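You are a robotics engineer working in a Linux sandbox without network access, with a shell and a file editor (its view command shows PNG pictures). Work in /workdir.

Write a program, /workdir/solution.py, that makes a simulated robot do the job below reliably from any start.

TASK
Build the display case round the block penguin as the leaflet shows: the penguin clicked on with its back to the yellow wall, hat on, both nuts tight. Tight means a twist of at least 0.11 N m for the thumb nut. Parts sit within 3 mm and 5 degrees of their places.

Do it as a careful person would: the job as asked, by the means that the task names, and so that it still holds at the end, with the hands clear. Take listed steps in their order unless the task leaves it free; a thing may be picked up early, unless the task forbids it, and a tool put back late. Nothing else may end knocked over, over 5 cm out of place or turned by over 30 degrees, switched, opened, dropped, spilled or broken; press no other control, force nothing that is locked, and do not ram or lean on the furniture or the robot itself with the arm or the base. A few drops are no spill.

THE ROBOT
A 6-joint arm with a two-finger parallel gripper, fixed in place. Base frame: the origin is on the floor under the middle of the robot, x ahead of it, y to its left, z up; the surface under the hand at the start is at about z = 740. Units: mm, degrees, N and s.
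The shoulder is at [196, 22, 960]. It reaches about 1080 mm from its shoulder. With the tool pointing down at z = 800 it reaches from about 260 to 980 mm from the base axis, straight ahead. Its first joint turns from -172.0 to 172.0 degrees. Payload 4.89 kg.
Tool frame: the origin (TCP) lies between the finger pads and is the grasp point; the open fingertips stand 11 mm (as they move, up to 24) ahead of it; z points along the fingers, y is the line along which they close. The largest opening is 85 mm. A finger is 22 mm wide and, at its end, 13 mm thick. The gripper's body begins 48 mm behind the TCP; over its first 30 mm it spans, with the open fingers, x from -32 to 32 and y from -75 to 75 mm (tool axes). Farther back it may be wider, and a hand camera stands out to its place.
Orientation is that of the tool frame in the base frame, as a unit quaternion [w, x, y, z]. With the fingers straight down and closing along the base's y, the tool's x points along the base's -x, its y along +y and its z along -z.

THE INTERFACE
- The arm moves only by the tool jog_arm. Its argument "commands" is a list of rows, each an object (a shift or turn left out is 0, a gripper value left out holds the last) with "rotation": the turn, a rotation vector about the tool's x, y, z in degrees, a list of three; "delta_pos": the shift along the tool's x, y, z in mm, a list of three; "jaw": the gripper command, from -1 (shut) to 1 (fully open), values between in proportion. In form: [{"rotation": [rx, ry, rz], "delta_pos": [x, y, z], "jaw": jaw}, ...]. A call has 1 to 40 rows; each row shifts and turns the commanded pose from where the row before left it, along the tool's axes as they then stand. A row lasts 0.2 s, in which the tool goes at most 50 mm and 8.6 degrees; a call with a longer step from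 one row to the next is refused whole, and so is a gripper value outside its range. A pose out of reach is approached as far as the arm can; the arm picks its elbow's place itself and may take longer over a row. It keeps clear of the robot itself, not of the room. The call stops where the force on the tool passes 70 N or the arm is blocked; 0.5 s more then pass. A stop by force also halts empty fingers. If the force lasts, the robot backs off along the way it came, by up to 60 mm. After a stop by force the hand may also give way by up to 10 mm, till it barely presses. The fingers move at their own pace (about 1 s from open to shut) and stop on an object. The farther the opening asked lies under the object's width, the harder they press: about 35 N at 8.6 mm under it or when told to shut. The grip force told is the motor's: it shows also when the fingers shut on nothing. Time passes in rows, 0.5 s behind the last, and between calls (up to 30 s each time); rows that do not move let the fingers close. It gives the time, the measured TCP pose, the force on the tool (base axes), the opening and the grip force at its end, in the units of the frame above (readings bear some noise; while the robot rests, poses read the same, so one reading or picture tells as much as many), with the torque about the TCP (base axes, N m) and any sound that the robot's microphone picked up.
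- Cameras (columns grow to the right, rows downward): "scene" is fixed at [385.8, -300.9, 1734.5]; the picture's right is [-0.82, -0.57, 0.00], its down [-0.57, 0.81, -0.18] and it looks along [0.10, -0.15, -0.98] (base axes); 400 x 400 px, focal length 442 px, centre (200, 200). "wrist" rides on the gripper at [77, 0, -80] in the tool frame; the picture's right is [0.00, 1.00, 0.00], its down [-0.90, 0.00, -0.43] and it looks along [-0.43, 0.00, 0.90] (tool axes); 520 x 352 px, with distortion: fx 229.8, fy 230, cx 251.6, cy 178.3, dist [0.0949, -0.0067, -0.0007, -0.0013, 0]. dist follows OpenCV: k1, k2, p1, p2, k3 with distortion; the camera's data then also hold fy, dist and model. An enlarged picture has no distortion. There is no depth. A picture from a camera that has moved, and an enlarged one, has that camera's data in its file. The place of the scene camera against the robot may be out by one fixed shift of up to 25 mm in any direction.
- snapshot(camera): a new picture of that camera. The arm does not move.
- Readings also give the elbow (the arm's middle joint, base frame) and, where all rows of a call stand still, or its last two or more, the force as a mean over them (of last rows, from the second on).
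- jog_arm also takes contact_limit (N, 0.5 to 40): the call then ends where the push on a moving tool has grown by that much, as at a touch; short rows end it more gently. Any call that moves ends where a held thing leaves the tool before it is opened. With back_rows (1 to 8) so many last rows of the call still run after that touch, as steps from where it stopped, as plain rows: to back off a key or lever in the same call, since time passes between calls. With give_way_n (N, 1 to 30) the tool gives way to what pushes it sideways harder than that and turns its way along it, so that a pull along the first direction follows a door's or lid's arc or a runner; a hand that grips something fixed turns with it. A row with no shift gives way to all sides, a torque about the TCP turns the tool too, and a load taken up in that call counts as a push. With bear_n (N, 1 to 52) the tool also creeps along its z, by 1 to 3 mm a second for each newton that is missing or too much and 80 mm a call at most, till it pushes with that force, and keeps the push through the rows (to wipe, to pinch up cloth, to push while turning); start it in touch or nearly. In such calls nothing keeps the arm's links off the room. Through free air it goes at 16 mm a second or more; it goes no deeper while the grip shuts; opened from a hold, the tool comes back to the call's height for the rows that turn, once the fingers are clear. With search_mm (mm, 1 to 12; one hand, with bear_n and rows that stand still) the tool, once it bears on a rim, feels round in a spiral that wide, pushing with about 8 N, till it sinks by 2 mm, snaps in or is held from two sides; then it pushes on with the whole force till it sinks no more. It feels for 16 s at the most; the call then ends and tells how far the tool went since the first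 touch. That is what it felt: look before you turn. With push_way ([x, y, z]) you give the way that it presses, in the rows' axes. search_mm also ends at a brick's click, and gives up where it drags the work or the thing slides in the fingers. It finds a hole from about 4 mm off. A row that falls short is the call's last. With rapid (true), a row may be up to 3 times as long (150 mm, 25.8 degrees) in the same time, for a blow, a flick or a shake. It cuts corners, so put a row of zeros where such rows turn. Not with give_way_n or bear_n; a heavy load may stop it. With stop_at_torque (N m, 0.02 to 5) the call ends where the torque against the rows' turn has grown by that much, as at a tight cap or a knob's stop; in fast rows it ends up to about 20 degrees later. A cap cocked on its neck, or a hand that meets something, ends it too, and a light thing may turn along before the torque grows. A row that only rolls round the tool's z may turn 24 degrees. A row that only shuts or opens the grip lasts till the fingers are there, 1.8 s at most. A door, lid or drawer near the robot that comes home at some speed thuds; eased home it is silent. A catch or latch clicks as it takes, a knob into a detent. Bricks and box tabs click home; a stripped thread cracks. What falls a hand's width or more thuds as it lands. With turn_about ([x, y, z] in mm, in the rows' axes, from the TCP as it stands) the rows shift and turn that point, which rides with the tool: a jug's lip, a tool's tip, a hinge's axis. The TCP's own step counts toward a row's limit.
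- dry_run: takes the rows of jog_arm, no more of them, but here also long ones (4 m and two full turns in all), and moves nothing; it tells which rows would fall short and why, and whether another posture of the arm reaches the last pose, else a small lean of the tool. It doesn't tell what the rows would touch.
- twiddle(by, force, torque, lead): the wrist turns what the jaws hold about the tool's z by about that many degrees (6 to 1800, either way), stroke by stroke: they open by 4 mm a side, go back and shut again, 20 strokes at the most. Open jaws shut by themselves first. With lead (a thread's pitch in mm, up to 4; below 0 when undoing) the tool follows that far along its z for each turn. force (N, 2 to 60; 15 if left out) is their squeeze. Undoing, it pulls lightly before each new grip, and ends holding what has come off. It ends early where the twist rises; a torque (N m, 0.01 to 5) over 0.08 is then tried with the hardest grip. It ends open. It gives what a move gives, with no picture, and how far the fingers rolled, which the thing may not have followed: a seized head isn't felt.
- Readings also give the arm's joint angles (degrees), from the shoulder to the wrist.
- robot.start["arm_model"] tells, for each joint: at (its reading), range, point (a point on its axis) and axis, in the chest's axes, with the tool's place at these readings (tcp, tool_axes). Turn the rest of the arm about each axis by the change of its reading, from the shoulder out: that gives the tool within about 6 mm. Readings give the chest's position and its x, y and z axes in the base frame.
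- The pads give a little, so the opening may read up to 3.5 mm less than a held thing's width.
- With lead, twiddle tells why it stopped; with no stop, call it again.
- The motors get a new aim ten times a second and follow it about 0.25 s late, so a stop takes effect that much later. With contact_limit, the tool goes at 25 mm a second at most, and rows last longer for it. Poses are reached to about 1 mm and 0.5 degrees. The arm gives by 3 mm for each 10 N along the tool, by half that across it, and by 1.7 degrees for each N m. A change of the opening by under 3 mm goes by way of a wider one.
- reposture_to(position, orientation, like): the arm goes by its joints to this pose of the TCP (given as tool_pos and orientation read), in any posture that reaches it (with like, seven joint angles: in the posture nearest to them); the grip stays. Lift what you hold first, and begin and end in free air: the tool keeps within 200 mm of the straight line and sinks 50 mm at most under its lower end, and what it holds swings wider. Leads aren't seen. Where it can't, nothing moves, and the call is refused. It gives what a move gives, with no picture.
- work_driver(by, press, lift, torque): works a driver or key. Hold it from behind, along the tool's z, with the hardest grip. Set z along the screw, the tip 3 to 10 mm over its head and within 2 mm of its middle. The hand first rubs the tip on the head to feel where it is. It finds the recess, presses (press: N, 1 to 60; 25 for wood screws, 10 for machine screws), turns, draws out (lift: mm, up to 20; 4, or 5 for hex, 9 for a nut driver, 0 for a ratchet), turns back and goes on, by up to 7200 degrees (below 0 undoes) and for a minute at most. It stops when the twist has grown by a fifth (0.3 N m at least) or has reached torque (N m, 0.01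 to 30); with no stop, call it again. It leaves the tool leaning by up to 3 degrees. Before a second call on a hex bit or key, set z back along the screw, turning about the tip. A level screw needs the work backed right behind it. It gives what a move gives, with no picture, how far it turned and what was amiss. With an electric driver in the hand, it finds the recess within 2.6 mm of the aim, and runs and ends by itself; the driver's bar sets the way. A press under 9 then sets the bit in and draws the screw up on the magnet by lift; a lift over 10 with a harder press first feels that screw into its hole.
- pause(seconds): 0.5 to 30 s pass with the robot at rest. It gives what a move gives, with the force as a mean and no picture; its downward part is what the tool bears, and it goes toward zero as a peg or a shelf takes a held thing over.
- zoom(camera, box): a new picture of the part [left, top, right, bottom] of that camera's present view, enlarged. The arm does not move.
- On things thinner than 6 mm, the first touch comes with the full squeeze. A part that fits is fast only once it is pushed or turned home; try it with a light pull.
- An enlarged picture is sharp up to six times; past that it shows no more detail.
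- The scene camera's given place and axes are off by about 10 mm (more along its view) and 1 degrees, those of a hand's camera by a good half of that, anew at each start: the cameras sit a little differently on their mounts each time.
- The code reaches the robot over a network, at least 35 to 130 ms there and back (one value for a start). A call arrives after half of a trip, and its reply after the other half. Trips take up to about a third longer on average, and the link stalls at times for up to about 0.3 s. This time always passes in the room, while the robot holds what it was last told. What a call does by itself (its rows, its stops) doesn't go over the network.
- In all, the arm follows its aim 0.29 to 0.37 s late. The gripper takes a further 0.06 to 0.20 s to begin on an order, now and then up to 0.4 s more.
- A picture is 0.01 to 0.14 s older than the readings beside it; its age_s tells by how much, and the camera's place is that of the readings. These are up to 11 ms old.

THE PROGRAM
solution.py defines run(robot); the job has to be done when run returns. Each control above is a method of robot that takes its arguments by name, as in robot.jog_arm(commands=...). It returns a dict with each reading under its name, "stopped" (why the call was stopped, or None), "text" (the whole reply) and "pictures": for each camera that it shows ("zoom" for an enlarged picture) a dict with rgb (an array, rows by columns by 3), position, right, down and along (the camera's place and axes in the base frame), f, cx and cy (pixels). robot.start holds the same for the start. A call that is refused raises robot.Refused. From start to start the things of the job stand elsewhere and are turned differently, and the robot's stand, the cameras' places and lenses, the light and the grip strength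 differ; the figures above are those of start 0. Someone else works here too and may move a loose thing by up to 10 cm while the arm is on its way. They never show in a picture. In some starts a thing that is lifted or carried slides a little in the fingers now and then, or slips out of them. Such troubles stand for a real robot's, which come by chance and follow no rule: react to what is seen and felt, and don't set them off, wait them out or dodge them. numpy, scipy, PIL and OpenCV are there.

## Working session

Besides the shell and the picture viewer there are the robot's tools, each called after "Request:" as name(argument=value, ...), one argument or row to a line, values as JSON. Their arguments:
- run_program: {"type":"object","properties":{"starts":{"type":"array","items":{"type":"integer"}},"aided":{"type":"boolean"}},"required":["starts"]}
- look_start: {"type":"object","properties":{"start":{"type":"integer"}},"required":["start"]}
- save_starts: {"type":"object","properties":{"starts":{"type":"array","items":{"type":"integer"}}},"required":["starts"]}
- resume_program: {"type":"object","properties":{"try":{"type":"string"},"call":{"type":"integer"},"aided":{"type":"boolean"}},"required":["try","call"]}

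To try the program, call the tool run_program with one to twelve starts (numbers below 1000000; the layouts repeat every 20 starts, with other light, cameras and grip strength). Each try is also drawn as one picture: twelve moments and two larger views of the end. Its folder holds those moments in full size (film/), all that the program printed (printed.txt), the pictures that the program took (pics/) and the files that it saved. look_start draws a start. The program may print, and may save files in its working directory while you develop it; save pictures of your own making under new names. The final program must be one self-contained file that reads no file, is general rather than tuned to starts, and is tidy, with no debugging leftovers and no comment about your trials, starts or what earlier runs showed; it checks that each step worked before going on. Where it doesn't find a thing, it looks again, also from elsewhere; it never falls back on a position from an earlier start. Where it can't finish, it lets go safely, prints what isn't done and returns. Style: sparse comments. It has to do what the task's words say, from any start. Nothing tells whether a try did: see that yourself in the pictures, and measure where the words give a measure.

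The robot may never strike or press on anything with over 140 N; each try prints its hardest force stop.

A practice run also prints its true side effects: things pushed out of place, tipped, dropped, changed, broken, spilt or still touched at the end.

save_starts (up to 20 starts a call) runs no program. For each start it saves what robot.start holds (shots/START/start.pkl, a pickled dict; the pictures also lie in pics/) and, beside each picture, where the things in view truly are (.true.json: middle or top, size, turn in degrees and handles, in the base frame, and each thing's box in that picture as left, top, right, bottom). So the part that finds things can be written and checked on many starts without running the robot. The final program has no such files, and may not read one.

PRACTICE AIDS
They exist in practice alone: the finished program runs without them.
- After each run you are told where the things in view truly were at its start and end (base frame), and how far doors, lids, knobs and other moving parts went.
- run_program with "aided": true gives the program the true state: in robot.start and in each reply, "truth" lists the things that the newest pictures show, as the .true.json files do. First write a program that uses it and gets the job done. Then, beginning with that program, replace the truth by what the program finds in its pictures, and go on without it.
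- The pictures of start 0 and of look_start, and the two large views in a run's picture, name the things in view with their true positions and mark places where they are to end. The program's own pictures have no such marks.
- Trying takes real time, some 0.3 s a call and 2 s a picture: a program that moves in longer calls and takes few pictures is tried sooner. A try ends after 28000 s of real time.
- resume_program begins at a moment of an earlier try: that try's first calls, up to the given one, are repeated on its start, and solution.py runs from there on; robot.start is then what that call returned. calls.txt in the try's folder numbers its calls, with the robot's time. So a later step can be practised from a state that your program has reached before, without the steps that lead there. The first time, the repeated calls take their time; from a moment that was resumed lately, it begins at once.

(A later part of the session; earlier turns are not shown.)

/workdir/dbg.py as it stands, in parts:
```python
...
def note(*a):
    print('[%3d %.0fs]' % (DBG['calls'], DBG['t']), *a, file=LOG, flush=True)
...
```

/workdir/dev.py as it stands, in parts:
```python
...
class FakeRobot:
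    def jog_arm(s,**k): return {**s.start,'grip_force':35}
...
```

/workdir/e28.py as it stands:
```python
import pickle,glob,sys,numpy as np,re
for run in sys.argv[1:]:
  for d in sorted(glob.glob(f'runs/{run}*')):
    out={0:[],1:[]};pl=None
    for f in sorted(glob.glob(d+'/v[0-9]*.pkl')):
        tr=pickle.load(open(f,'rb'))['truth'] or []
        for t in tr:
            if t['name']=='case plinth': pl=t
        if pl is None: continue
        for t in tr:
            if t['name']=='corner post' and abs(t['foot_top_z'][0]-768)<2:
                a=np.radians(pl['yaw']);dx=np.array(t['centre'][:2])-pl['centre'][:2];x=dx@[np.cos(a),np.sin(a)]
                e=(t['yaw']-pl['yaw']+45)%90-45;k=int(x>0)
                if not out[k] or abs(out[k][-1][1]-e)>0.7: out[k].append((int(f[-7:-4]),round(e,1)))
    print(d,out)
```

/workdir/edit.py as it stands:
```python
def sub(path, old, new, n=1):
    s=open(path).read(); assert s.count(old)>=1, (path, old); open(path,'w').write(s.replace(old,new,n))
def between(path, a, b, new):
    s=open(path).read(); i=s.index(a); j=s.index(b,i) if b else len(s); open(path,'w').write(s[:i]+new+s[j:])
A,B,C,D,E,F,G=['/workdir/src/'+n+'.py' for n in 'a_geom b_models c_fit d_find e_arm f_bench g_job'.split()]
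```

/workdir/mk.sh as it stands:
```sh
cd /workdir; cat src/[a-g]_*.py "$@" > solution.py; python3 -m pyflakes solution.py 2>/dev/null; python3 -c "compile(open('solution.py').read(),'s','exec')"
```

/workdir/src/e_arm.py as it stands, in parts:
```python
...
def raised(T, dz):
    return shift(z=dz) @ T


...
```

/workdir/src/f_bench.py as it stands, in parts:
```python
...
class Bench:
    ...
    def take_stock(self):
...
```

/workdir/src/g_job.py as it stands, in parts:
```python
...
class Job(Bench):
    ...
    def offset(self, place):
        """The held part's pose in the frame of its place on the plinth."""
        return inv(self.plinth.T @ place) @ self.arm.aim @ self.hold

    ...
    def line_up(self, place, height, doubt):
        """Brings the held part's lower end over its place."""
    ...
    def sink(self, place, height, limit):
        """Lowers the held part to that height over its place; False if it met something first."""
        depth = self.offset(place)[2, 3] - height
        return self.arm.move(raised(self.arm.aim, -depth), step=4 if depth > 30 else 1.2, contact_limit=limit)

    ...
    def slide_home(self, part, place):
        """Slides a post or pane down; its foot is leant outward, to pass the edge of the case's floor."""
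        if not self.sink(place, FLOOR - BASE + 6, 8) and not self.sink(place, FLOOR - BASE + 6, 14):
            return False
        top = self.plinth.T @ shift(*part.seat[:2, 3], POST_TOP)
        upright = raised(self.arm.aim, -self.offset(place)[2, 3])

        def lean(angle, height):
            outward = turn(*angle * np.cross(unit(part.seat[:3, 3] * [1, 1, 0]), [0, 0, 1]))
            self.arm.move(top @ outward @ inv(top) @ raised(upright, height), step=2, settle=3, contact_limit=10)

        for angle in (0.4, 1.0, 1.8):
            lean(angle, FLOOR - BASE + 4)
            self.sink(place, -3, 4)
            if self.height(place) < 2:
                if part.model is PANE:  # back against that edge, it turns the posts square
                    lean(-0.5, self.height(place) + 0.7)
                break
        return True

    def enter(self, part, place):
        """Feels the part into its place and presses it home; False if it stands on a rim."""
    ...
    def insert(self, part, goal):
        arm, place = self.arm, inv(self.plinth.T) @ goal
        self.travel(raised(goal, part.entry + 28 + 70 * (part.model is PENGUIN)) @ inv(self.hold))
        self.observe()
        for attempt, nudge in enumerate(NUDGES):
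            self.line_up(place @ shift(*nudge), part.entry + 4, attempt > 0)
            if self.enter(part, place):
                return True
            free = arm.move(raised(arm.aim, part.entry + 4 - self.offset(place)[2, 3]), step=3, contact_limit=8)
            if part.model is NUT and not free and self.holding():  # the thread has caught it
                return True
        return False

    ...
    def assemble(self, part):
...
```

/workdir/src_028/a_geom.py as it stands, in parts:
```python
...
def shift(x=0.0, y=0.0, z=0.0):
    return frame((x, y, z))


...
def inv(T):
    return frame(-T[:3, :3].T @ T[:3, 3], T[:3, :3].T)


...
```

View /workdir/v/a.png

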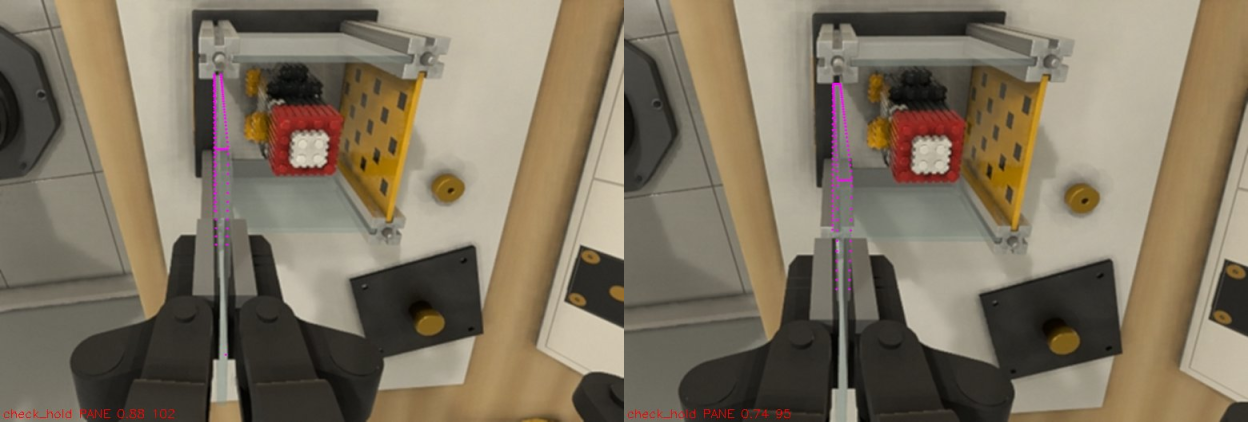

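```bash
cd /workdir && python3 - <<'E'
from edit import *
sub(G,'''        upright = raised(self.arm.aim, -self.offset(place)[2, 3])
''','''        upright = self.plinth.T @ place @ inv(self.hold)
''')
sub(G,'''            self.sink(place, -3, 4)
''','''            self.sink(place, -20, 4)
''')
sub(G,'lean(-0.5, self.height','lean(-1.2, self.height')
sub(G,'''            self.line_up(place @ shift(*nudge), part.entry + 4, attempt > 0)
            if self.enter(part, place):
''','''            self.line_up(place @ shift(*nudge), part.entry + 4, attempt > 0)
            if self.enter(part, place @ shift(*nudge)):
''')
E
cat > t15.py <<'E'

_release = Job.release
def release(self, opening):
    r = self.robot.jog_arm(commands=[{}, {}]); note('before release', r['mean force'], r['torque'])
    _release(self, opening)
Job.release = release
def _run(robot):
    job = Job(robot)
    job.take_stock()
    for part in job.parts[2:7]:
        job.assemble(part)
    print('Not done:', [p.name for p in job.parts[2:7] if not p.placed])
E
sh mk.sh dbg.py t15.py
```

```text
(no output)
```

Request:
run_program(
  starts=[46,47,51,44,39,40,48,43],
  aided=true,
)

```text
start 46: the program ran to its end; ended at 427 s after 205 calls; force stops 0; side effects: none; picture: runs/037_start46/film.png
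truly, at the start (base frame, mm): case plinth middle [570.0, -435.0, 815.0], turned -143.0 degrees; corner post middle [354.0, -562.0, 798.0], turned -137.0 degrees; corner post middle [303.0, -609.0, 798.0], turned -137.0 degrees; acrylic pane middle [635.0, -291.0, 797.0], turned -137.0 degrees; acrylic pane middle [672.0, -332.0, 797.0], turned -137.0 degrees; acrylic pane middle [710.0, -372.0, 797.0], turned -137.0 degrees; case lid middle [493.0, -689.0, 761.0], turned 57.0 degrees; block penguin middle [269.0, -658.0, 782.0], turned -49.0 degrees; red bobble hat middle [428.0, -407.0, 758.0], turned 7.0 degrees; thumb nut middle [753.0, -409.0, 755.0], turned -50.0 degrees; thumb nut middle [597.0, -599.0, 755.0], turned -85.0 degrees; case work board middle [562.0, -507.0, 754.0], turned -137.0 degrees
truly, at the end (base frame, mm): case plinth middle [570.0, -435.0, 815.0], turned -143.0 degrees; corner post middle [580.0, -370.0, 818.0], turned -53.0 degrees; corner post middle [506.0, -426.0, 818.0], turned -53.0 degrees; acrylic pane middle [543.0, -398.0, 817.0], turned 37.0 degrees; acrylic pane middle [533.0, -462.0, 817.0], turned -53.0 degrees; acrylic pane middle [607.0, -407.0, 817.0], turned -53.0 degrees; case lid middle [493.0, -689.0, 761.0], turned 57.0 degrees; block penguin middle [269.0, -658.0, 782.0], turned -49.0 degrees; red bobble hat middle [428.0, -406.0, 758.0], turned 8.0 degrees; thumb nut middle [753.0, -409.0, 755.0], turned -50.0 degrees; thumb nut middle [597.0, -599.0, 755.0], turned -85.0 degrees; case work board middle [562.0, -506.0, 754.0], turned -137.0 degrees
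Not done: []
cpu 77 wall 610 pics 53

start 47: the program ran to its end; ended at 524 s after 245 calls; force stops 0; side effects: none; picture: runs/037_start47/film.png
truly, at the start (base frame, mm): case plinth middle [422.0, -308.0, 815.0], turned -124.0 degrees; corner post middle [240.0, -399.0, 798.0], turned -137.0 degrees; corner post middle [189.0, -446.0, 798.0], turned -137.0 degrees; acrylic pane middle [519.0, -126.0, 797.0], turned -137.0 degrees; acrylic pane middle [556.0, -166.0, 797.0], turned -137.0 degrees; acrylic pane middle [594.0, -207.0, 797.0], turned -137.0 degrees; case lid middle [365.0, -513.0, 761.0], turned -138.0 degrees; block penguin middle [224.0, -535.0, 786.0], turned 30.0 degrees; red bobble hat middle [604.0, -103.0, 760.0], turned 159.0 degrees; thumb nut middle [684.0, -250.0, 755.0], turned -84.0 degrees; thumb nut middle [548.0, -362.0, 755.0], turned 18.0 degrees; folded yellow t-shirt middle [81.0, -654.0, 771.0], turned -134.0 degrees; folded yellow t-shirt middle [91.0, -658.0, 750.0], turned -136.0 degrees
truly, at the end (base frame, mm): case plinth middle [422.0, -308.0, 815.0], turned -124.0 degrees; corner post middle [409.0, -245.0, 818.0], turned -33.0 degrees; corner post middle [358.0, -321.0, 818.0], turned -34.0 degrees; acrylic pane middle [384.0, -283.0, 817.0], turned -124.0 degrees; acrylic pane middle [396.0, -347.0, 817.0], turned -33.0 degrees; acrylic pane middle [447.0, -270.0, 817.0], turned -33.0 degrees; case lid middle [365.0, -513.0, 761.0], turned -138.0 degrees; block penguin middle [224.0, -535.0, 786.0], turned 30.0 degrees; red bobble hat middle [604.0, -103.0, 760.0], turned 159.0 degrees; thumb nut middle [684.0, -250.0, 755.0], turned -84.0 degrees; thumb nut middle [548.0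, -363.0, 755.0], turned 18.0 degrees; case work board middle [447.0, -342.0, 754.0], turned -137.0 degrees; case leaflet middle [643.0, -587.0, 873.0], turned -129.0 degrees
Not done: []
cpu 108 wall 737 pics 66

start 51: the program ran to its end; ended at 466 s after 207 calls; force stops 0; side effects: none; picture: runs/037_start51/film.png
truly, at the start (base frame, mm): case plinth middle [642.0, -348.0, 815.0], turned 130.0 degrees; corner post middle [395.0, -384.0, 798.0], turned -136.0 degrees; corner post middle [345.0, -432.0, 798.0], turned -136.0 degrees; acrylic pane middle [671.0, -108.0, 797.0], turned -136.0 degrees; acrylic pane middle [709.0, -148.0, 797.0], turned -136.0 degrees; acrylic pane middle [747.0, -188.0, 797.0], turned -136.0 degrees; case lid middle [410.0, -513.0, 761.0], turned 5.0 degrees; block penguin middle [469.0, -329.0, 786.0], turned -38.0 degrees; red bobble hat middle [567.0, -482.0, 760.0], turned 122.0 degrees; thumb nut middle [516.0, -206.0, 755.0], turned 133.0 degrees; thumb nut middle [649.0, -85.0, 755.0], turned -125.0 degrees; case work board middle [602.0, -325.0, 754.0], turned -136.0 degrees
truly, at the end (base frame, mm): case plinth middle [642.0, -348.0, 815.0], turned 131.0 degrees; corner post middle [707.0, -354.0, 818.0], turned -50.0 degrees; corner post middle [647.0, -283.0, 818.0], turned -49.0 degrees; acrylic pane middle [678.0, -319.0, 817.0], turned -50.0 degrees; acrylic pane middle [613.0, -313.0, 817.0], turned 41.0 degrees; acrylic pane middle [672.0, -383.0, 817.0], turned 40.0 degrees; case lid middle [410.0, -513.0, 761.0], turned 5.0 degrees; block penguin middle [469.0, -329.0, 786.0], turned -38.0 degrees; red bobble hat middle [567.0, -482.0, 760.0], turned 122.0 degrees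; thumb nut middle [516.0, -206.0, 755.0], turned 133.0 degrees; thumb nut middle [649.0, -85.0, 755.0], turned -125.0 degrees; case work board middle [602.0, -325.0, 754.0], turned -136.0 degrees; case leaflet middle [830.0, -553.0, 873.0], turned -125.0 degrees
Not done: []
cpu 76 wall 653 pics 54

start 44: the program ran to its end; ended at 424 s after 201 calls; force stops 0; side effects: none; picture: runs/037_start44/film.png
truly, at the start (base frame, mm): case plinth middle [477.0, -371.0, 815.0], turned -69.0 degrees; corner post middle [284.0, -515.0, 798.0], turned -135.0 degrees; corner post middle [235.0, -564.0, 798.0], turned -135.0 degrees; acrylic pane middle [555.0, -234.0, 797.0], turned -135.0 degrees; acrylic pane middle [594.0, -273.0, 797.0], turned -135.0 degrees; acrylic pane middle [633.0, -312.0, 797.0], turned -135.0 degrees; case lid middle [454.0, -619.0, 761.0], turned 32.0 degrees; block penguin middle [352.0, -490.0, 786.0], turned -67.0 degrees; red bobble hat middle [709.0, -317.0, 760.0], turned -135.0 degrees; thumb nut middle [594.0, -474.0, 755.0], turned -137.0 degrees; thumb nut middle [710.0, -438.0, 755.0], turned -4.0 degrees; case work board middle [490.0, -452.0, 754.0], turned -135.0 degrees; case leaflet middle [657.0, -687.0, 873.0], turned -138.0 degrees
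truly, at the end (base frame, mm): case plinth middle [477.0, -371.0, 815.0], turned -69.0 degrees; corner post middle [418.0, -345.0, 818.0], turned -69.0 degrees; corner post middle [451.0, -431.0, 818.0], turned -69.0 degrees; acrylic pane middle [435.0, -388.0, 817.0], turned -69.0 degrees; acrylic pane middle [494.0, -414.0, 817.0], turned 21.0 degrees; acrylic pane middle [461.0, -329.0, 817.0], turned 21.0 degrees; case lid middle [454.0, -619.0, 761.0], turned 32.0 degrees; block penguin middle [352.0, -490.0, 786.0], turned -67.0 degrees; red bobble hat middle [709.0, -317.0, 760.0], turned -135.0 degrees; thumb nut middle [594.0, -474.0, 755.0], turned -137.0 degrees; thumb nut middle [710.0, -438.0, 755.0], turned -4.0 degrees; case work board middle [490.0, -452.0, 754.0], turned -135.0 degrees; case leaflet middle [657.0, -687.0, 873.0], turned -138.0 degrees
Not done: []
cpu 72 wall 594 pics 51

start 39: the program ran to its end; ended at 458 s after 227 calls; force stops 0; side effects: none; picture: runs/037_start39/film.png
truly, at the start (base frame, mm): case plinth middle [397.0, -443.0, 815.0], turned 47.0 degrees; corner post middle [194.0, -504.0, 798.0], turned -136.0 degrees; corner post middle [143.0, -552.0, 798.0], turned -136.0 degrees; acrylic pane middle [469.0, -228.0, 797.0], turned -136.0 degrees; acrylic pane middle [507.0, -267.0, 797.0], turned -136.0 degrees; acrylic pane middle [545.0, -307.0, 797.0], turned -136.0 degrees; case lid middle [366.0, -624.0, 761.0], turned -123.0 degrees; block penguin middle [191.0, -603.0, 786.0], turned 115.0 degrees; red bobble hat middle [569.0, -453.0, 760.0], turned -82.0 degrees; thumb nut middle [244.0, -572.0, 755.0], turned -41.0 degrees; thumb nut middle [231.0, -521.0, 755.0],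 turned -65.0 degrees; case work board middle [400.0, -444.0, 754.0], turned -136.0 degrees; case leaflet middle [679.0, -594.0, 873.0], turned -133.0 degrees
truly, at the end (base frame, mm): case plinth middle [398.0, -443.0, 815.0], turned 48.0 degrees; corner post middle [401.0, -507.0, 818.0], turned -43.0 degrees; corner post middle [463.0, -439.0, 818.0], turned -42.0 degrees; acrylic pane middle [432.0, -472.0, 817.0], turned -132.0 degrees; acrylic pane middle [428.0, -408.0, 817.0], turned -42.0 degrees; acrylic pane middle [367.0, -477.0, 817.0], turned -42.0 degrees; case lid middle [366.0, -624.0, 761.0], turned -123.0 degrees; block penguin middle [192.0, -603.0, 786.0], turned 115.0 degrees; red bobble hat middle [569.0, -453.0, 760.0], turned -82.0 degrees; thumb nut middle [244.0, -572.0, 755.0], turned -41.0 degrees; thumb nut middle [231.0, -521.0, 755.0], turned -65.0 degrees; case work board middle [400.0, -444.0, 754.0], turned -136.0 degrees; case leaflet middle [679.0, -594.0, 873.0], turned -133.0 degrees
Not done: []
cpu 81 wall 674 pics 61

start 40: the program ran to its end; ended at 498 s after 235 calls; force stops 0; side effects: none; picture: runs/037_start40/film.png
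truly, at the start (base frame, mm): case plinth middle [463.0, -407.0, 815.0], turned 133.0 degrees; corner post middle [296.0, -499.0, 798.0], turned -135.0 degrees; corner post middle [246.0, -548.0, 798.0], turned -135.0 degrees; acrylic pane middle [567.0, -218.0, 797.0], turned -135.0 degrees; acrylic pane middle [606.0, -257.0, 797.0], turned -135.0 degrees; acrylic pane middle [644.0, -296.0, 797.0], turned -135.0 degrees; case lid middle [361.0, -682.0, 761.0], turned -147.0 degrees; block penguin middle [386.0, -505.0, 786.0], turned -123.0 degrees; red bobble hat middle [589.0, -480.0, 760.0], turned 12.0 degrees; thumb nut middle [370.0, -326.0, 747.0], turned 141.0 degrees; thumb nut middle [337.0, -440.0, 755.0], turned -36.0 degrees; case work board middle [501.0, -436.0, 754.0], turned -135.0 degrees
truly, at the end (base frame, mm): case plinth middle [463.0, -408.0, 815.0], turned 133.0 degrees; corner post middle [528.0, -411.0, 818.0], turned -50.0 degrees; corner post middle [465.0, -342.0, 818.0], turned -45.0 degrees; acrylic pane middle [496.0, -376.0, 817.0], turned -47.0 degrees; acrylic pane middle [432.0, -374.0, 817.0], turned -137.0 degrees; acrylic pane middle [494.0, -441.0, 817.0], turned -137.0 degrees; case lid middle [361.0, -682.0, 761.0], turned -147.0 degrees; block penguin middle [386.0, -505.0, 786.0], turned -123.0 degrees; red bobble hat middle [589.0, -480.0, 760.0], turned 12.0 degrees; thumb nut middle [370.0, -326.0, 747.0], turned 141.0 degrees; thumb nut middle [337.0, -440.0, 755.0], turned -36.0 degrees; case work board middle [501.0, -436.0, 754.0], turned -135.0 degrees; case leaflet middle [747.0, -634.0, 873.0], turned -136.0 degrees
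Not done: []
cpu 75 wall 680 pics 63

start 48: the program ran to its end; ended at 438 s after 209 calls; force stops 0; side effects: none; picture: runs/037_start48/film.png
truly, at the start (base frame, mm): case plinth middle [434.0, -372.0, 815.0], turned -30.0 degrees; corner post middle [284.0, -489.0, 798.0], turned -138.0 degrees; corner post middle [232.0, -537.0, 798.0], turned -138.0 degrees; acrylic pane middle [566.0, -220.0, 797.0], turned -138.0 degrees; acrylic pane middle [603.0, -261.0, 797.0], turned -138.0 degrees; acrylic pane middle [640.0, -301.0, 797.0], turned -138.0 degrees; case lid middle [285.0, -615.0, 761.0], turned 47.0 degrees; block penguin middle [379.0, -687.0, 786.0], turned 149.0 degrees; red bobble hat middle [709.0, -301.0, 760.0], turned -30.0 degrees; thumb nut middle [484.0, -566.0, 755.0], turned 136.0 degrees; thumb nut middle [627.0, -392.0, 755.0], turned -130.0 degrees; case work board middle [492.0, -435.0, 754.0], turned -138.0 degrees
truly, at the end (base frame, mm): case plinth middle [434.0, -372.0, 815.0], turned -30.0 degrees; corner post middle [371.0, -389.0, 818.0], turned -30.0 degrees; corner post middle [451.0, -435.0, 818.0], turned -30.0 degrees; acrylic pane middle [411.0, -411.0, 817.0], turned -30.0 degrees; acrylic pane middle [474.0, -395.0, 817.0], turned -120.0 degrees; acrylic pane middle [394.0, -349.0, 817.0], turned -120.0 degrees; case lid middle [285.0, -615.0, 761.0], turned 47.0 degrees; block penguin middle [379.0, -687.0, 786.0], turned 149.0 degrees; red bobble hat middle [709.0, -301.0, 760.0], turned -30.0 degrees; thumb nut middle [483.0, -566.0, 755.0], turned 136.0 degrees; thumb nut middle [627.0, -392.0, 755.0], turned -130.0 degrees; case work board middle [492.0, -435.0, 754.0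], turned -138.0 degrees; case leaflet middle [622.0, -738.0, 873.0], turned -137.0 degrees
Not done: []
cpu 74 wall 625 pics 55

start 43: the program ran to its end; ended at 436 s after 211 calls; force stops 0; side effects: none; picture: runs/037_start43/film.png
truly, at the start (base frame, mm): case plinth middle [637.0, -474.0, 815.0], turned 93.0 degrees; corner post middle [365.0, -496.0, 798.0], turned -135.0 degrees; corner post middle [315.0, -546.0, 798.0], turned -135.0 degrees; acrylic pane middle [636.0, -216.0, 797.0], turned -135.0 degrees; acrylic pane middle [675.0, -256.0, 797.0], turned -135.0 degrees; acrylic pane middle [714.0, -295.0, 797.0], turned -135.0 degrees; case lid middle [427.0, -658.0, 761.0], turned 147.0 degrees; block penguin middle [540.0, -577.0, 786.0], turned 126.0 degrees; red bobble hat middle [452.0, -448.0, 760.0], turned -132.0 degrees; thumb nut middle [500.0, -302.0, 755.0], turned -59.0 degrees; thumb nut middle [424.0, -396.0, 755.0], turned 48.0 degrees; folded yellow t-shirt middle [188.0, -760.0, 771.0], turned -134.0 degrees; folded yellow t-shirt middle [197.0, -764.0, 750.0], turned -136.0 degrees
truly, at the end (base frame, mm): case plinth middle [637.0, -473.0, 815.0], turned 93.0 degrees; corner post middle [685.0, -517.0, 818.0], turned -87.0 degrees; corner post middle [681.0, -425.0, 818.0], turned -87.0 degrees; acrylic pane middle [683.0, -471.0, 817.0], turned -87.0 degrees; acrylic pane middle [635.0, -427.0, 817.0], turned 3.0 degrees; acrylic pane middle [640.0, -519.0, 817.0], turned 3.0 degrees; case lid middle [427.0, -658.0, 761.0], turned 147.0 degrees; block penguin middle [540.0, -577.0, 786.0], turned 126.0 degrees; red bobble hat middle [452.0, -448.0, 760.0], turned -132.0 degrees;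 thumb nut middle [500.0, -302.0, 755.0], turned -59.0 degrees; thumb nut middle [424.0, -396.0, 755.0], turned 48.0 degrees; case work board middle [570.0, -434.0, 754.0], turned -135.0 degrees; case leaflet middle [781.0, -632.0, 873.0], turned -138.0 degrees
Not done: []
cpu 81 wall 656 pics 56
```

```bash
cd /workdir && ls && wc -l src/*.py && cat mk.sh && python3 e28.py 037 | tail -30
```

```text
base.py
dbg.py
dev.py
e1.py
e10.py
e11.py
e12.py
e13.py
e14.py
e2.py
e20.py
e21.py
e22.py
e23.py
e24.py
e25.py
e26.py
e27.py
e28.py
e29.py
e3.py
e30.py
e31.py
e32.py
e33.py
e34.py
e35.py
e36.py
e37.py
e38.py
e39.py
e4.py
e40.py
e41.py
e42.py
e43.py
e5.py
e6.py
e7.py
e8.py
e8a.txt
e9.py
ed.py
ed_post.txt
edit.py
eh.py
es.py
g1.py
g2.py
g3.py
g4.py
log.txt
m.py
mk.sh
mount0.pkl
o1.txt
o2.txt
pics
runs
s2.sh
sh.py
shots
sl.sh
sm.py
solution.py
src
src_019
src_023
src_026
src_028
src_old
start0
t1.py
t10.py
t11.py
t12.py
t13.py
t14.py
t15.py
t2.py
t3.py
t4.py
t5.py
t6.py
t7.py
t8.py
t9.py
t_boards.py
t_common.py
t_j.py
t_setup.py
tab.py
truth.py
v
  161 src/a_geom.py
  112 src/b_models.py
  186 src/c_fit.py
  192 src/d_find.py
  159 src/e_arm.py
  424 src/f_bench.py
  534 src/g_job.py
 1768 total
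cd /workdir; cat src/[a-g]_*.py "$@" > solution.py; python3 -m pyflakes solution.py 2>/dev/null; python3 -c "compile(open('solution.py').read(),'s','exec')"
runs/037_start39 {0: [(20, 1.0), (28, 0.0), (37, -1.0)], 1: [(28, -1.0), (50, 0.0)]}
runs/037_start40 {0: [(18, 0.0), (36, -1.0), (58, -3.0)], 1: [(26, 0.0), (58, 2.0)]}
runs/037_start43 {0: [(20, 0.0)], 1: [(29, 0.0), (47, -2.0), (55, 0.0)]}
runs/037_start44 {0: [(18, 0.0)], 1: [(26, 0.0), (42, 1.0), (50, 0.0)]}
runs/037_start46 {0: [(18, 0.0), (36, -1.0), (52, 0.0)], 1: [(26, 0.0), (44, 1.0), (52, 0.0)]}
runs/037_start47 {0: [(29, 0.0), (47, -1.0), (65, 1.0)], 1: [(39, 1.0), (57, 0.0)]}
runs/037_start48 {0: [(18, 1.0), (36, 0.0)], 1: [(27, 0.0), (45, 1.0), (54, 0.0)]}
runs/037_start51 {0: [(19, 0.0), (44, -1.0), (49, 0.0), (53, -1.0)], 1: [(27, 0.0), (49, 1.0), (53, 0.0)]}
```

```bash
cd /workdir && cat src/g_job.py
```

```text
# ---------------------------------------------------------------- the job

class Pinch:
    """Two opposite faces of a part, by their half length and span of height, and where to take them."""

    def __init__(self, headings, width, half, span, tips, asides=(), cost=0.0, base=np.eye(4)):
        self.headings, self.width, self.tips, self.cost, self.base = headings, width, tips, cost, base
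        self.asides = [0] + [s * x for x in asides for s in (-1, 1)]
        self.face = lattice(np.linspace(-half, half, 13), np.linspace(*span, 25)).reshape(-1, 3)[:, [0, 2, 1]]


SQUARE, ROUND = range(0, 360, 90), range(0, 360, 15)
PINCHES = {
    PENGUIN: [Pinch((90, 270), 33, 16, (43, 66), (45.5, 50), [6]),
              Pinch((0, 180), 33, 16, (10, 66), (55.5, 20), [6], 4), Pinch((90, 270), 65, 8, (18, 37), [18], [], 12),
              *[Pinch((0, 180), 76, 6, (-6, 6), [-8], [], 12, shift(z=38) @ turn(x=x)) for x in (-90, 90)]],
    HAT: [Pinch(SQUARE, 33, 16, (0, 18), (3.5, 6, 9, -1), [6])],
    POST: [Pinch(SQUARE, 18, 8, (0, 100), (64, 76, 82), [4])],
    PANE: [Pinch((0, 180), 3, 40, (0, 99), (71, 78), [15]), Pinch((0, 180), 3, 40, (0, 99), (71, 82, 55), [30], 5)],
    LID: [Pinch(ROUND, 26, 1, (5, 27), (8.5, 14))],
    NUT: [Pinch(ROUND, 22, 1, (4, 14), (3.3, 6), [5]),
          Pinch(range(0, 360, 45), 22, 1, (4, 14), (9.2, -7.6), [1.4, 2.6, 5], 4)]}
LEANS = [0] + [s * a for a in (8, 16, 24, 34, 45, 56, 67, 79, 90, 101, 113, 124, 135, 146) for s in (-1, 1)]
STEEPEST = 68.0
NUDGES = [(0, 0), (0, 0), (1.2, 0), (-1.2, 0), (0, 1.2), (0, -1.2)]
BRICKS, BRICK_SQUEEZE, FULL_SQUEEZE_MM = (PENGUIN, HAT), 24.0, 8.6
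TWIST, LEAD, PANE_WIDTH = 0.17, 1.5, 80


class Grip:
    """A pose of the hand in a part's frame, and the part's width there; a loose one does not suit its faces."""

    def __init__(self, pose, width, cost, loose=False):
        self.pose, self.width, self.cost, self.loose = pose, width, cost, loose


@functools.cache
def grips(model):
    """All grips that lay the pads well on the part, the plainest first."""
    found = []
    for pinch in PINCHES[model]:
        reach = tip_reach(pinch.width)
        for (k, z), x, lean in itertools.product(enumerate(pinch.tips), pinch.asides, LEANS):
            G = shift(x, 0, z + 6) @ turn(y=lean) @ shift(z=reach - 6) @ DOWN
            P = apply(inv(G), pinch.face)
            covered = P[(np.abs(P[:, 0]) < 10) & (P[:, 2] < reach)]
            poses = [pinch.base @ turn(z=heading) @ G for heading in pinch.headings]
            shut = clearance(hand_model(pinch.width + 3), poses[0], [(model, np.eye(4))], 1)
            if len(covered) and np.ptp(covered, axis=0).max() > 4.5 and shut > 0.5:
                cost = pinch.cost + 0.1 * min(abs(lean), 180 - abs(lean)) + (lean != 0) + 0.9 * (x != 0) + 2.0 * k
                found += [Grip(pose, pinch.width, cost) for pose in poses]
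    return sorted(found + edge_grips() * (model is PANE), key=lambda g: g.cost)


def edge_grips():
    """A pane with no room behind it is taken across its width, by a corner of each fingertip."""
    found = []
    for lean, z, side, heading in itertools.product((0, 25, 45, 58, 67, 80, 90, 105), (86, 70, 54), (-1, 1), (90, 270)):
        x = 6 * np.sin(np.radians(lean)) + 11 * abs(np.cos(np.radians(lean))) + 3
        G = shift(side * x, 0, z) @ turn(y=side * lean) @ shift(z=tip_reach(PANE_WIDTH) - 6) @ DOWN
        found.append(Grip(turn(z=heading) @ G, PANE_WIDTH, 17 + min(abs(lean - 67) / 5, 5) - z / 16))
    return found


def twins(model, T):
    """The poses that look alike: posts and panes are the same either way up, and a nut all round."""
    if model is NUT and 45 < tilt_of(T) < 135:
        return [T @ turn(z=np.degrees(np.arctan2(T[2, 1], T[2, 0])))]
    flipped = T @ shift(z=2 * model.centre[2]) @ turn(y=180)
    return [U for U in (T, flipped) if U[2, 2] > -0.5] if model in FAINT else [T]


def overlap(model, hold, width):
    """How far the fingertips reach over a part so held."""
    return tip_reach(width) - apply(hold, model.corners)[:, 2].min()


class Choice:
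    def __init__(self, merit, opening, T=None, grip=None):
        """T is the part's pose, opening the hand's round it."""
        self.merit, self.opening, self.T, self.grip = merit, opening, T, grip


class Job(Bench):
    def __init__(self, robot):
        super().__init__(robot)
        self.planned_hold = self.first_hold = self.width = None
        self.spare, self.shunned, self.unsure = [], [], False
        self.arm.grip(0)
        self.strength = self.arm.squeeze

    # ------------------------------------------------------------ planning

    def room(self, part, hand, T, width, margins, enough):
        """The best opening for the hand round the part at T, by the room that it leaves."""
        if lean_of(hand) > STEEPEST or not self.possible(hand, width):
            return None
        others, best = self.things(part), None
        back = hand @ shift(z=-overlap(part.model, inv(hand) @ T, width) - 12)
        if not self.possible(back, min(width + margins[0], OPEN)):
            return None
        for k, opening in enumerate(min(width + m, OPEN) for m in margins):
            model, room = hand_model(opening), enough
            if best and best.merit >= enough - k:
                break
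            if not self.possible(hand, opening) or clearance(model, hand, [(part.model, T)], 1) < 0.9:
                continue
            for U in [hand] + [back, raised(hand, 25), raised(back, 40)] * int(lean_of(hand) > 5):
                room = clearance(model, U, others, room)
            for link, U in self.arm.links(hand) + self.arm.links(back):
                room = clearance(link, U, others, room + 10) - 10
            if room > 0.8 and (best is None or room - k > best.merit):
                best = Choice(room - k, opening)
        return best

    def seats(self, part):
        turns = [turn(z=yaw) for yaw in range(0, 360, SYMMETRY[part.model] * (2 if part.model is NUT else 1))]
        return [self.plinth.T @ part.seat @ U for U in turns]

    def free_spots(self, part):
        """The freest places on the board, well apart from each other, the best first."""
        spots = [self.board @ shift(*p) for p in lattice(range(-250, 251, 25), range(-100, 101, 25)).reshape(-1, 3)]
        room = np.array([clearance(part.model, T, self.things(part), 110) - gap(T, self.arm.aim) / 30 for T in spots])
        chosen = []
        for k in np.argsort(-room):
            if len(chosen) < 5 and room[k] > min(5, room.max() - 1) and all(gap(spots[k], T) > 70 for T in chosen):
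                chosen.append(spots[k])
        return chosen

    def parking(self, part):
        """Free places where the part can stand upright."""
        if part.model is PANE:
            free = [T for T in self.stations(PANE) if clearance(PANE, T, self.things(part)[1:], 5) > 4]
            return [T @ turn(z=yaw) for T in free for yaw in (0, 180)]
        return [T @ turn(z=yaw) for T in self.free_spots(part) for yaw in range(0, 360, 45)]

    def better_lies(self, part):
        """Free places where the part lies as it does now, but turned so that it can be stood up from there."""
        model, parking = part.model, self.parking(part)
        flat = frame(R=self.rest(model, twins(model, part.T)[0], 1e3)[:3, :3]) @ shift(*-model.centre)
        flat = raised(flat, -apply(flat, model.corners)[:, 2].min())
        lies = (spot @ turn(z=yaw) @ flat for spot in self.free_spots(part) for yaw in range(0, 360, 60))
        return list(itertools.islice((T for T in lies if self.best_grip(part, T, parking)), 4))

    def best_goal(self, part, hold, width, goals, on_plinth=False):
        best = None
        if hold[2, 2] > 0.1 and not on_plinth:  # taken from below, the part is laid on its side instead of upright
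            side = max((turn(*s * 90 * hold[1, :3]) for s in (-1, 1)), key=lambda U: -(U @ inv(hold))[2, 2])
            side = raised(side, -apply(side, part.model.corners)[:, 2].min())
            goals = [T @ side if T[2, 2] > 0.9 else T for T in goals if T[2, 2] < 0.9 or part.T[2, 2] < -0.6]
        for goal in goals:
            hand = goal @ inv(hold)
            if on_plinth and part.model is NUT and (lean_of(hand) > 4 or abs(hold[0, 3]) > 2):
                continue
            choice = self.room(part, hand, goal, width, (11, 7), 4)
            if choice:
                above = raised(hand, part.entry + 4)
                others = self.blockers(above, self.plinth, part) + [(part.model, above @ hold)]
                seen = on_plinth and self.sight(above, choice.opening, self.case(), self.plinth.T, others)
                roll = abs(self.arm.roll(hand)) / (60 if part.model is NUT and on_plinth else 200)
                merit = choice.merit + min(seen / 150, 1) - roll
                if best is None or merit > best.merit:
                    best = Choice(merit, choice.opening, goal)
        return best

    def shuns(self, hand):
        return any(gap(hand, U) < 8 and np.abs(np.diag(inv(U) @ hand)).min() > 0.97 for U in self.shunned)

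    def best_grip(self, part, pose, goals, on_plinth=False):
        """The best grip that takes the part from that pose to one of the goals."""
        best = None
        for grip, T in itertools.product(grips(part.model), twins(part.model, pose)):
            if best and 13 - grip.cost < best.merit + 0.4:
                break
            hand = T @ grip.pose
            if on_plinth and lean_of(grip.pose) > STEEPEST or self.shuns(hand):
                continue
            take = self.room(part, hand, T, grip.width, (18, 12, 7), 8)
            if take and (best is None or take.merit + 5 - grip.cost > best.merit + 0.4):
                put = self.best_goal(part, inv(grip.pose), grip.width, goals, on_plinth)
                if put and (best is None or take.merit + put.merit - grip.cost > best.merit):
                    best = Choice(take.merit + put.merit - grip.cost, take.opening, T, grip)
        return best

    def loose_grip(self, part):
        """A pinch from any side that has room; the squeeze will turn the part to suit the pads."""
        middle, found = level_pivot(part.model, part.T), []
        for lean, way, heading in itertools.product((0, 15, 30, 45), range(0, 360, 45), ROUND):
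            G = middle @ turn(z=way) @ turn(y=lean) @ turn(z=heading) @ DOWN
            across = apply(inv(G), part.model.corners)[:, 1]
            width = int(np.ptp(across)) + 1
            if width < OPEN - 7 and (lean or not way):
                found += [Grip(G @ shift(x, across.min() + width / 2, depth - tip_reach(width)), width,
                               width + lean / 5 + abs(x) / 2 - depth, True) for x in (0, -7, 7) for depth in (7, 2)]
        for grip in sorted(found, key=lambda g: g.cost):
            hand = part.T @ grip.pose
            take = not self.shuns(hand) and self.room(part, hand, part.T, grip.width, (12, 7), 4)
            if take:
                return Choice(take.merit, take.opening, part.T, grip)

    def plan(self, part):
        """A grip that leads to the part's seat, or else to a place where it can be taken anew."""
        self.spare, best = [], self.best_grip(part, part.T, self.seats(part), True)
        for places in (self.parking, self.better_lies):
            if best is None:
                self.spare = places(part)
                best = self.best_grip(part, part.T, self.spare)
        return best

    # ------------------------------------------------------------ taking a part

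    def pick(self, part, choice):
        arm, model, G, width = self.arm, part.model, choice.grip.pose, choice.grip.width
        part.T = choice.T
        self.shunned.append(part.T @ G)  # unless it works
        self.travel(part.T @ G @ shift(z=-overlap(model, inv(G), width) - 12), choice.opening)
        view = self.camera.shoot(apply(part.T, model.corners))
        fit = fit_edges(model, part.T, [view], [1, 1, 0, 0, 0, 0.7], 3, level_pivot(model, part.T),
                        self.blockers(view.hand, part))
        if fit.good(0.3 if model is HAT else 0.4, 15):
            part.T = fit.T
        elif part.doubted is None or distance(model, part.doubted, part.T) > 3:
            part.doubted = part.T  # if it is found here again, this view of it is merely poor
            self.shunned.pop()
            raise Failed(f'the {part.name} is not seen where it was')
        if not arm.move(part.T @ G, step=4, settle=2, contact_limit=6) and gap(arm.at, part.T @ G) > 2:
            raise Failed(f'the hand met something beside the {part.name}')
        if width == PANE_WIDTH:
            arm.move(shift(*-8 * np.sign(G[1, 3]) * part.T[:3, 1]) @ arm.aim, step=1, contact_limit=3)
        before = inv(arm.at) @ part.T
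        if choice.grip.loose:
            width = self.close_gently(width)
        else:
            arm.grip(width - FULL_SQUEEZE_MM * BRICK_SQUEEZE / self.strength if model in BRICKS else 0)
        if width == PANE_WIDTH:
            before = inv(arm.at) @ part.T
        self.held, self.width, self.planned_hold = part, width, inv(G)
        self.hold = shift(*(before - inv(G))[:3, 3] * [1, 0, 1]) @ inv(G)
        if not self.holding():
            self.held = None
            arm.grip(choice.opening)
            raise Failed(f'the fingers missed the {part.name}')
        view = self.camera.shoot(apply(part.T, model.corners))
        fit = self.fit_hold(view, view.hand @ self.hold, [0.8, 0.3, 0.1, 0.2, 0.15, 2 if model is LID else 0.5], 2.5)
        self.first_hold = self.hold = inv(view.hand) @ fit.T if fit.good(0.5, 15) else self.hold
        way = part.T[:3, 2] if tilt_of(part.T) < 5 and part.T[2, 2] > 0 else np.array([0, 0, 1])
        if not arm.move(shift(*way * 28) @ arm.aim, step=4, contact_limit=15):
            if self.holding():
                self.release(choice.opening)
            raise Failed(f'the {part.name} would not lift')
        self.shunned.clear()

    def close_gently(self, width):
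        """Closes the fingers by steps till they squeeze, and gives the width that they found."""
        for opening in np.arange(width, -4, -3.2):
            self.arm.grip(opening)
            if self.arm.squeeze > 13:
                break
        return round(self.arm.opening)

    def holding(self):
        return max(self.width - 3, 1.2) < self.arm.opening < self.width + 3 and self.arm.squeeze > 6

    def fit_hold(self, view, T, sigma, reach):
        pivot = inv(T) @ view.hand @ shift(z=8)
        return fit_edges(self.held.model, T, [view], sigma, reach, pivot, self.blockers(view.hand, self.held), None)

    def check_hold(self, view, doubt=False):
        """Finds whether the part has slid or swung in the fingers; a swing takes more to believe."""
        model, first, last = self.held.model, view.hand @ self.first_hold, view.hand @ self.hold
        across = 0.12 + max(tilt_of(self.first_hold), lean_of(view.hand)) / 25
        starts = [last] + [raised(first, -d) for d in np.arange(4, overlap(model, self.first_hold, self.width), 7)]
        best = self.fit_hold(view, last, [0.1, 0.3, 0.3, 0.1, 0.1, 0.3], 1.5)
        for swing, gain in [(0.1, 1.1)] + [(3, 1.08 if doubt else 1.35)] * (model is not NUT):
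            if best.share ** 2 * gain < 1:
                fit = max((self.fit_hold(view, T, [across, 0.3, 3, 0.2, swing, 0.5], 6) for T in starts), key=Fit.merit)
                best = fit if fit.merit() > gain * best.merit() else best
        if best.good(0.4, 12):
            self.hold = inv(view.hand) @ best.T
        return best

    # ------------------------------------------------------------ fitting a part

    def observe(self, doubt=False):
        """Takes a picture and brings the held part's and the plinth's poses up to date."""
        part = self.held
        if not self.holding():
            raise Failed(f'the {part.name} slipped out')
        view = self.camera.shoot(np.vstack([apply(self.arm.at @ self.hold @ U, part.model.corners)
                                            for U in (np.eye(4), shift(z=-12))] + [apply(self.plinth.T, PLINTH.corners)]))
        self.check_hold(view, doubt)
        self.track_plinth([view])

    def offset(self, place):
        """The held part's pose in the frame of its place on the plinth."""
        return inv(self.plinth.T @ place) @ self.arm.aim @ self.hold

    def height(self, place):
        return (inv(self.plinth.T @ place) @ self.arm.at @ self.hold)[2, 3]

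    def line_up(self, place, height, doubt):
        """Brings the held part's lower end over its place."""
        for _ in range(3):
            self.arm.move(raised(self.plinth.T @ place, height) @ inv(self.hold), step=3, settle=3, contact_limit=5)
            self.observe(doubt)
            miss = self.offset(place)
            if np.hypot(*miss[:2, 3]) < 0.7 and abs(miss[2, 3] - height) < 3 and np.linalg.norm(rotvec(miss)) < 1.2:
                return

    def sink(self, place, height, limit):
        """Lowers the held part to that height over its place; False if it met something first."""
        depth = self.offset(place)[2, 3] - height
        return self.arm.move(raised(self.arm.aim, -depth), step=4 if depth > 30 else 1.2, contact_limit=limit)

    def click_home(self, place):
        for limit in (12, 20, 28):
            if 'snap' not in self.arm.heard:
                self.sink(place, -2 - limit / 3, limit)
        if 'snap' in self.arm.heard:
            return True
        self.observe()
        return self.height(place) < 1

    def slide_home(self, part, place):
        """Slides a post or pane down; its foot is leant outward, to pass the edge of the case's floor."""
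        if not self.sink(place, FLOOR - BASE + 6, 8) and not self.sink(place, FLOOR - BASE + 6, 14):
            return False
        top = self.plinth.T @ shift(*part.seat[:2, 3], POST_TOP)
        upright = self.plinth.T @ place @ inv(self.hold)

        def lean(angle, height):
            outward = turn(*angle * np.cross(unit(part.seat[:3, 3] * [1, 1, 0]), [0, 0, 1]))
            self.arm.move(top @ outward @ inv(top) @ raised(upright, height), step=2, settle=3, contact_limit=10)

        for angle in (0.4, 1.0, 1.8):
            lean(angle, FLOOR - BASE + 4)
            self.sink(place, -20, 4)
            if self.height(place) < 2:
                if part.model is PANE:  # back against that edge, it turns the posts square
                    lean(-1.2, self.height(place) + 0.7)
                break
        return True

    def enter(self, part, place):
        """Feels the part into its place and presses it home; False if it stands on a rim."""
        for limit in (8, 16) if part.model in BRICKS else (4, 8):
            self.sink(place, part.entry - 7.5, limit)
            if self.height(place) < part.entry - 3.5:
                break
        else:
            return False
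        if part.model in BRICKS:
            return self.click_home(place)
        if part.model is not LID:
            return part.model is NUT or self.slide_home(part, place)
        for limit in (8, 14):
            self.sink(place, -5, limit)
            if self.height(place) < 2.5:
                break
        return self.height(place) < 6

    def insert(self, part, goal):
        arm, place = self.arm, inv(self.plinth.T) @ goal
        self.travel(raised(goal, part.entry + 28 + 70 * (part.model is PENGUIN)) @ inv(self.hold))
        self.observe()
        for attempt, nudge in enumerate(NUDGES):
            self.line_up(place @ shift(*nudge), part.entry + 4, attempt > 0)
            if self.enter(part, place @ shift(*nudge)):
                return True
            free = arm.move(raised(arm.aim, part.entry + 4 - self.offset(place)[2, 3]), step=3, contact_limit=8)
            if part.model is NUT and not free and self.holding():  # the thread has caught it
                return True
        return False

    def release(self, opening):
        arm, part = self.arm, self.held
        if arm.force[2] > 4:
            arm.move(raised(arm.aim, arm.force[2] / 4), step=3)
        part.T, self.held = arm.aim @ self.hold, None
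        arm.grip(opening)
        arm.move(arm.aim @ shift(z=-overlap(part.model, self.hold, self.width) - 12), step=5, contact_limit=6)

    def set_down(self, part):
        arm = self.arm
        places = self.spare or self.parking(part)
        put = (self.best_goal(part, self.hold, self.width, places)
               or self.best_goal(part, self.planned_hold, self.width, places))
        if put is None:
            return self.lay_down(part)
        self.travel(raised(put.T, 50) @ inv(self.hold))
        for nudge in (0, 0, 1.3, -1.3, 2.6, -2.6, 4, -4):
            view = self.camera.shoot(np.vstack([apply(T, part.model.corners) for T in (arm.at @ self.hold, put.T)]))
            self.check_hold(view, True)
            goal = put.T @ shift(y=nudge) @ inv(self.hold)
            arm.move(raised(goal, 25), step=4, settle=2, contact_limit=5)
            arm.move(raised(goal, -4), step=1.5, contact_limit=3)
            if not self.holding():
                raise Failed(f'the {part.name} slipped out')
            if part.model is not PANE or tilt_of(put.T) > 20 or gap(arm.at, goal) < 10:
                self.release(put.opening)
                part.T, part.fallen = put.T, bool(put.T[2, 2] < 0.94)
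                return
            arm.move(raised(arm.aim, 6), step=3)
        raise Failed(f'the {part.name} would not go into the rack')

    def lay_down(self, part):
        """Puts the part on the freest place of the board, just as it is held."""
        arm = self.arm
        middle = apply(arm.aim @ self.hold, part.model.centre)
        over = self.aloft(shift(*self.free_spots(part)[0][:3, 3] - middle) @ arm.aim)
        self.travel(over)
        arm.move(raised(over, -ALOFT - 40), step=4, contact_limit=4)
        self.release(self.width + 12)
        part.lose()

    def round_nut(self, part, roll):
        """The hand's pose with its fingertips a little above the lid, round the nut's rod."""
        tcp = apply(self.plinth.T @ part.seat, [0, 0, 5.5 + tip_reach(22)])
        return self.arm.unrolled(tcp, DOWN[:3, 2]) @ turn(z=roll)

    def tighten(self, part):
        arm = self.arm
        for _ in range(6):
            arm.read(self.robot.twiddle(by=1200, force=15, torque=TWIST, lead=LEAD))
            arm.aim, self.held, part.T = arm.at.copy(), None, self.plinth.T @ part.seat
            tight = 'rose to the torque' in (arm.stopped or '')
            if tight or 'nothing' in (arm.stopped or ''):
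                break
            arm.move(self.round_nut(part, arm.roll(arm.aim)), step=2, settle=2, contact_limit=5)
        arm.move(raised(arm.aim, 25), step=5, contact_limit=6)
        if not tight:
            part.fallen = True
            raise Failed(f'the {part.name} did not get tight')

    def inspect(self, part):
        """Whether the part is seen to sit in its place."""
        points = np.vstack([apply(p.T, p.model.corners) for p in (part, self.plinth)])
        views = self.close_views(part.model, part.T, points, 6, part)
        self.track_plinth(views)
        seat = min(self.seats(part), key=lambda T: np.linalg.norm(rotvec(inv(T) @ part.T)))
        for leeway in (2, 0.3):  # a fit that sinks into the case is repeated at the seat's height
            fit = fit_edges(part.model, seat, views, [0.7, 0.7, leeway, 0.7, 0.7, 2], 4,
                            others=self.blockers(None, part), ground='board' if part.model is NUT else None)
            miss = inv(seat) @ fit.T
            if miss[2, 3] > -1.5:
                break
        part.placed = bool(fit.good(0.4, 15) and gap(seat, fit.T) < 2.5 and np.linalg.norm(rotvec(miss)) < 4.5)
        if part.placed:
            part.T = seat
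        return part.placed

    def recover(self, part):
        arm = self.arm
        if self.held and not self.holding():  # it has fallen somewhere back along the way
            at = apply(arm.at @ self.hold, part.model.centre)
            back = (apply(part.T, part.model.centre) - at) * [1, 1, 0]
            self.held, self.unsure = None, True
            part.lose(at + back * min(1, 50 / (np.linalg.norm(back) + 1)))
        if self.aloft(arm.aim)[2, 3] > arm.aim[2, 3] + 1:
            arm.move(raised(arm.aim, 40) if self.held else arm.aim @ shift(z=-40), step=4, contact_limit=10)

    def attempt(self, part):
        if not self.held:
            self.locate(part)
            miss = (inv(self.plinth.T @ part.seat) @ part.T)[:3, 3]
            if part.model is NUT and np.hypot(*miss[:2]) < 3 and abs(miss[2]) < 10:
                self.travel(self.round_nut(part, 0), 34)
                self.tighten(part)
                return self.inspect(part)
            if np.linalg.norm(miss) < 2.5 and self.inspect(part):
                return
            wary, self.unsure = self.unsure or bool(self.shunned), False
            if wary:
                self.look_round(part)
            choice = self.plan(part) or wary and self.loose_grip(part)
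            if not choice:
                self.shunned.clear()
                part.fallen = self.unsure = True
                self.swap(part)
                raise Failed(f'the {part.name} cannot be grasped')
            self.pick(part, choice)
            if choice.grip.loose:
                return self.lay_down(part)
        put = self.best_goal(part, self.hold, self.width, self.seats(part), True)
        if put is None or not self.insert(part, put.T):
            self.set_down(part)
            part.fallen |= put is not None  # it may have been held some other way up
            return
        if part.model is NUT:
            self.tighten(part)
        else:
            self.release(put.opening)
        self.inspect(part)

    def assemble(self, part):
        moved = False
        for _ in range(12):
            try:
                if moved:
                    self.locate(self.plinth)
                moved = False
                self.attempt(part)
            except Stuck:
                raise
            except Exception as trouble:
                print(f'{part.name}: {trouble}')
                moved |= isinstance(trouble, Moved)
                self.recover(part)
            if part.placed:
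                return
        raise Stuck(f'the {part.name} could not be fitted')

    def let_go(self):
        """Lays down what is held and lifts the hand clear."""
        with contextlib.suppress(Failed, self.robot.Refused):
            if self.held and self.holding():
                self.lay_down(self.held)
            self.held = None
            self.arm.move(self.aloft(self.arm.aim, 40), step=10, contact_limit=10)


def run(robot):
    job = Job(robot)
    try:
        job.take_stock()
        for part in job.parts:
            job.assemble(part)
        print('The case is built.')
    except Exception as trouble:
        print(f'Stopped: {trouble}. Not done:', ', '.join(p.name for p in job.parts if not p.placed))
    if job.board is not None:
        job.let_go()
```

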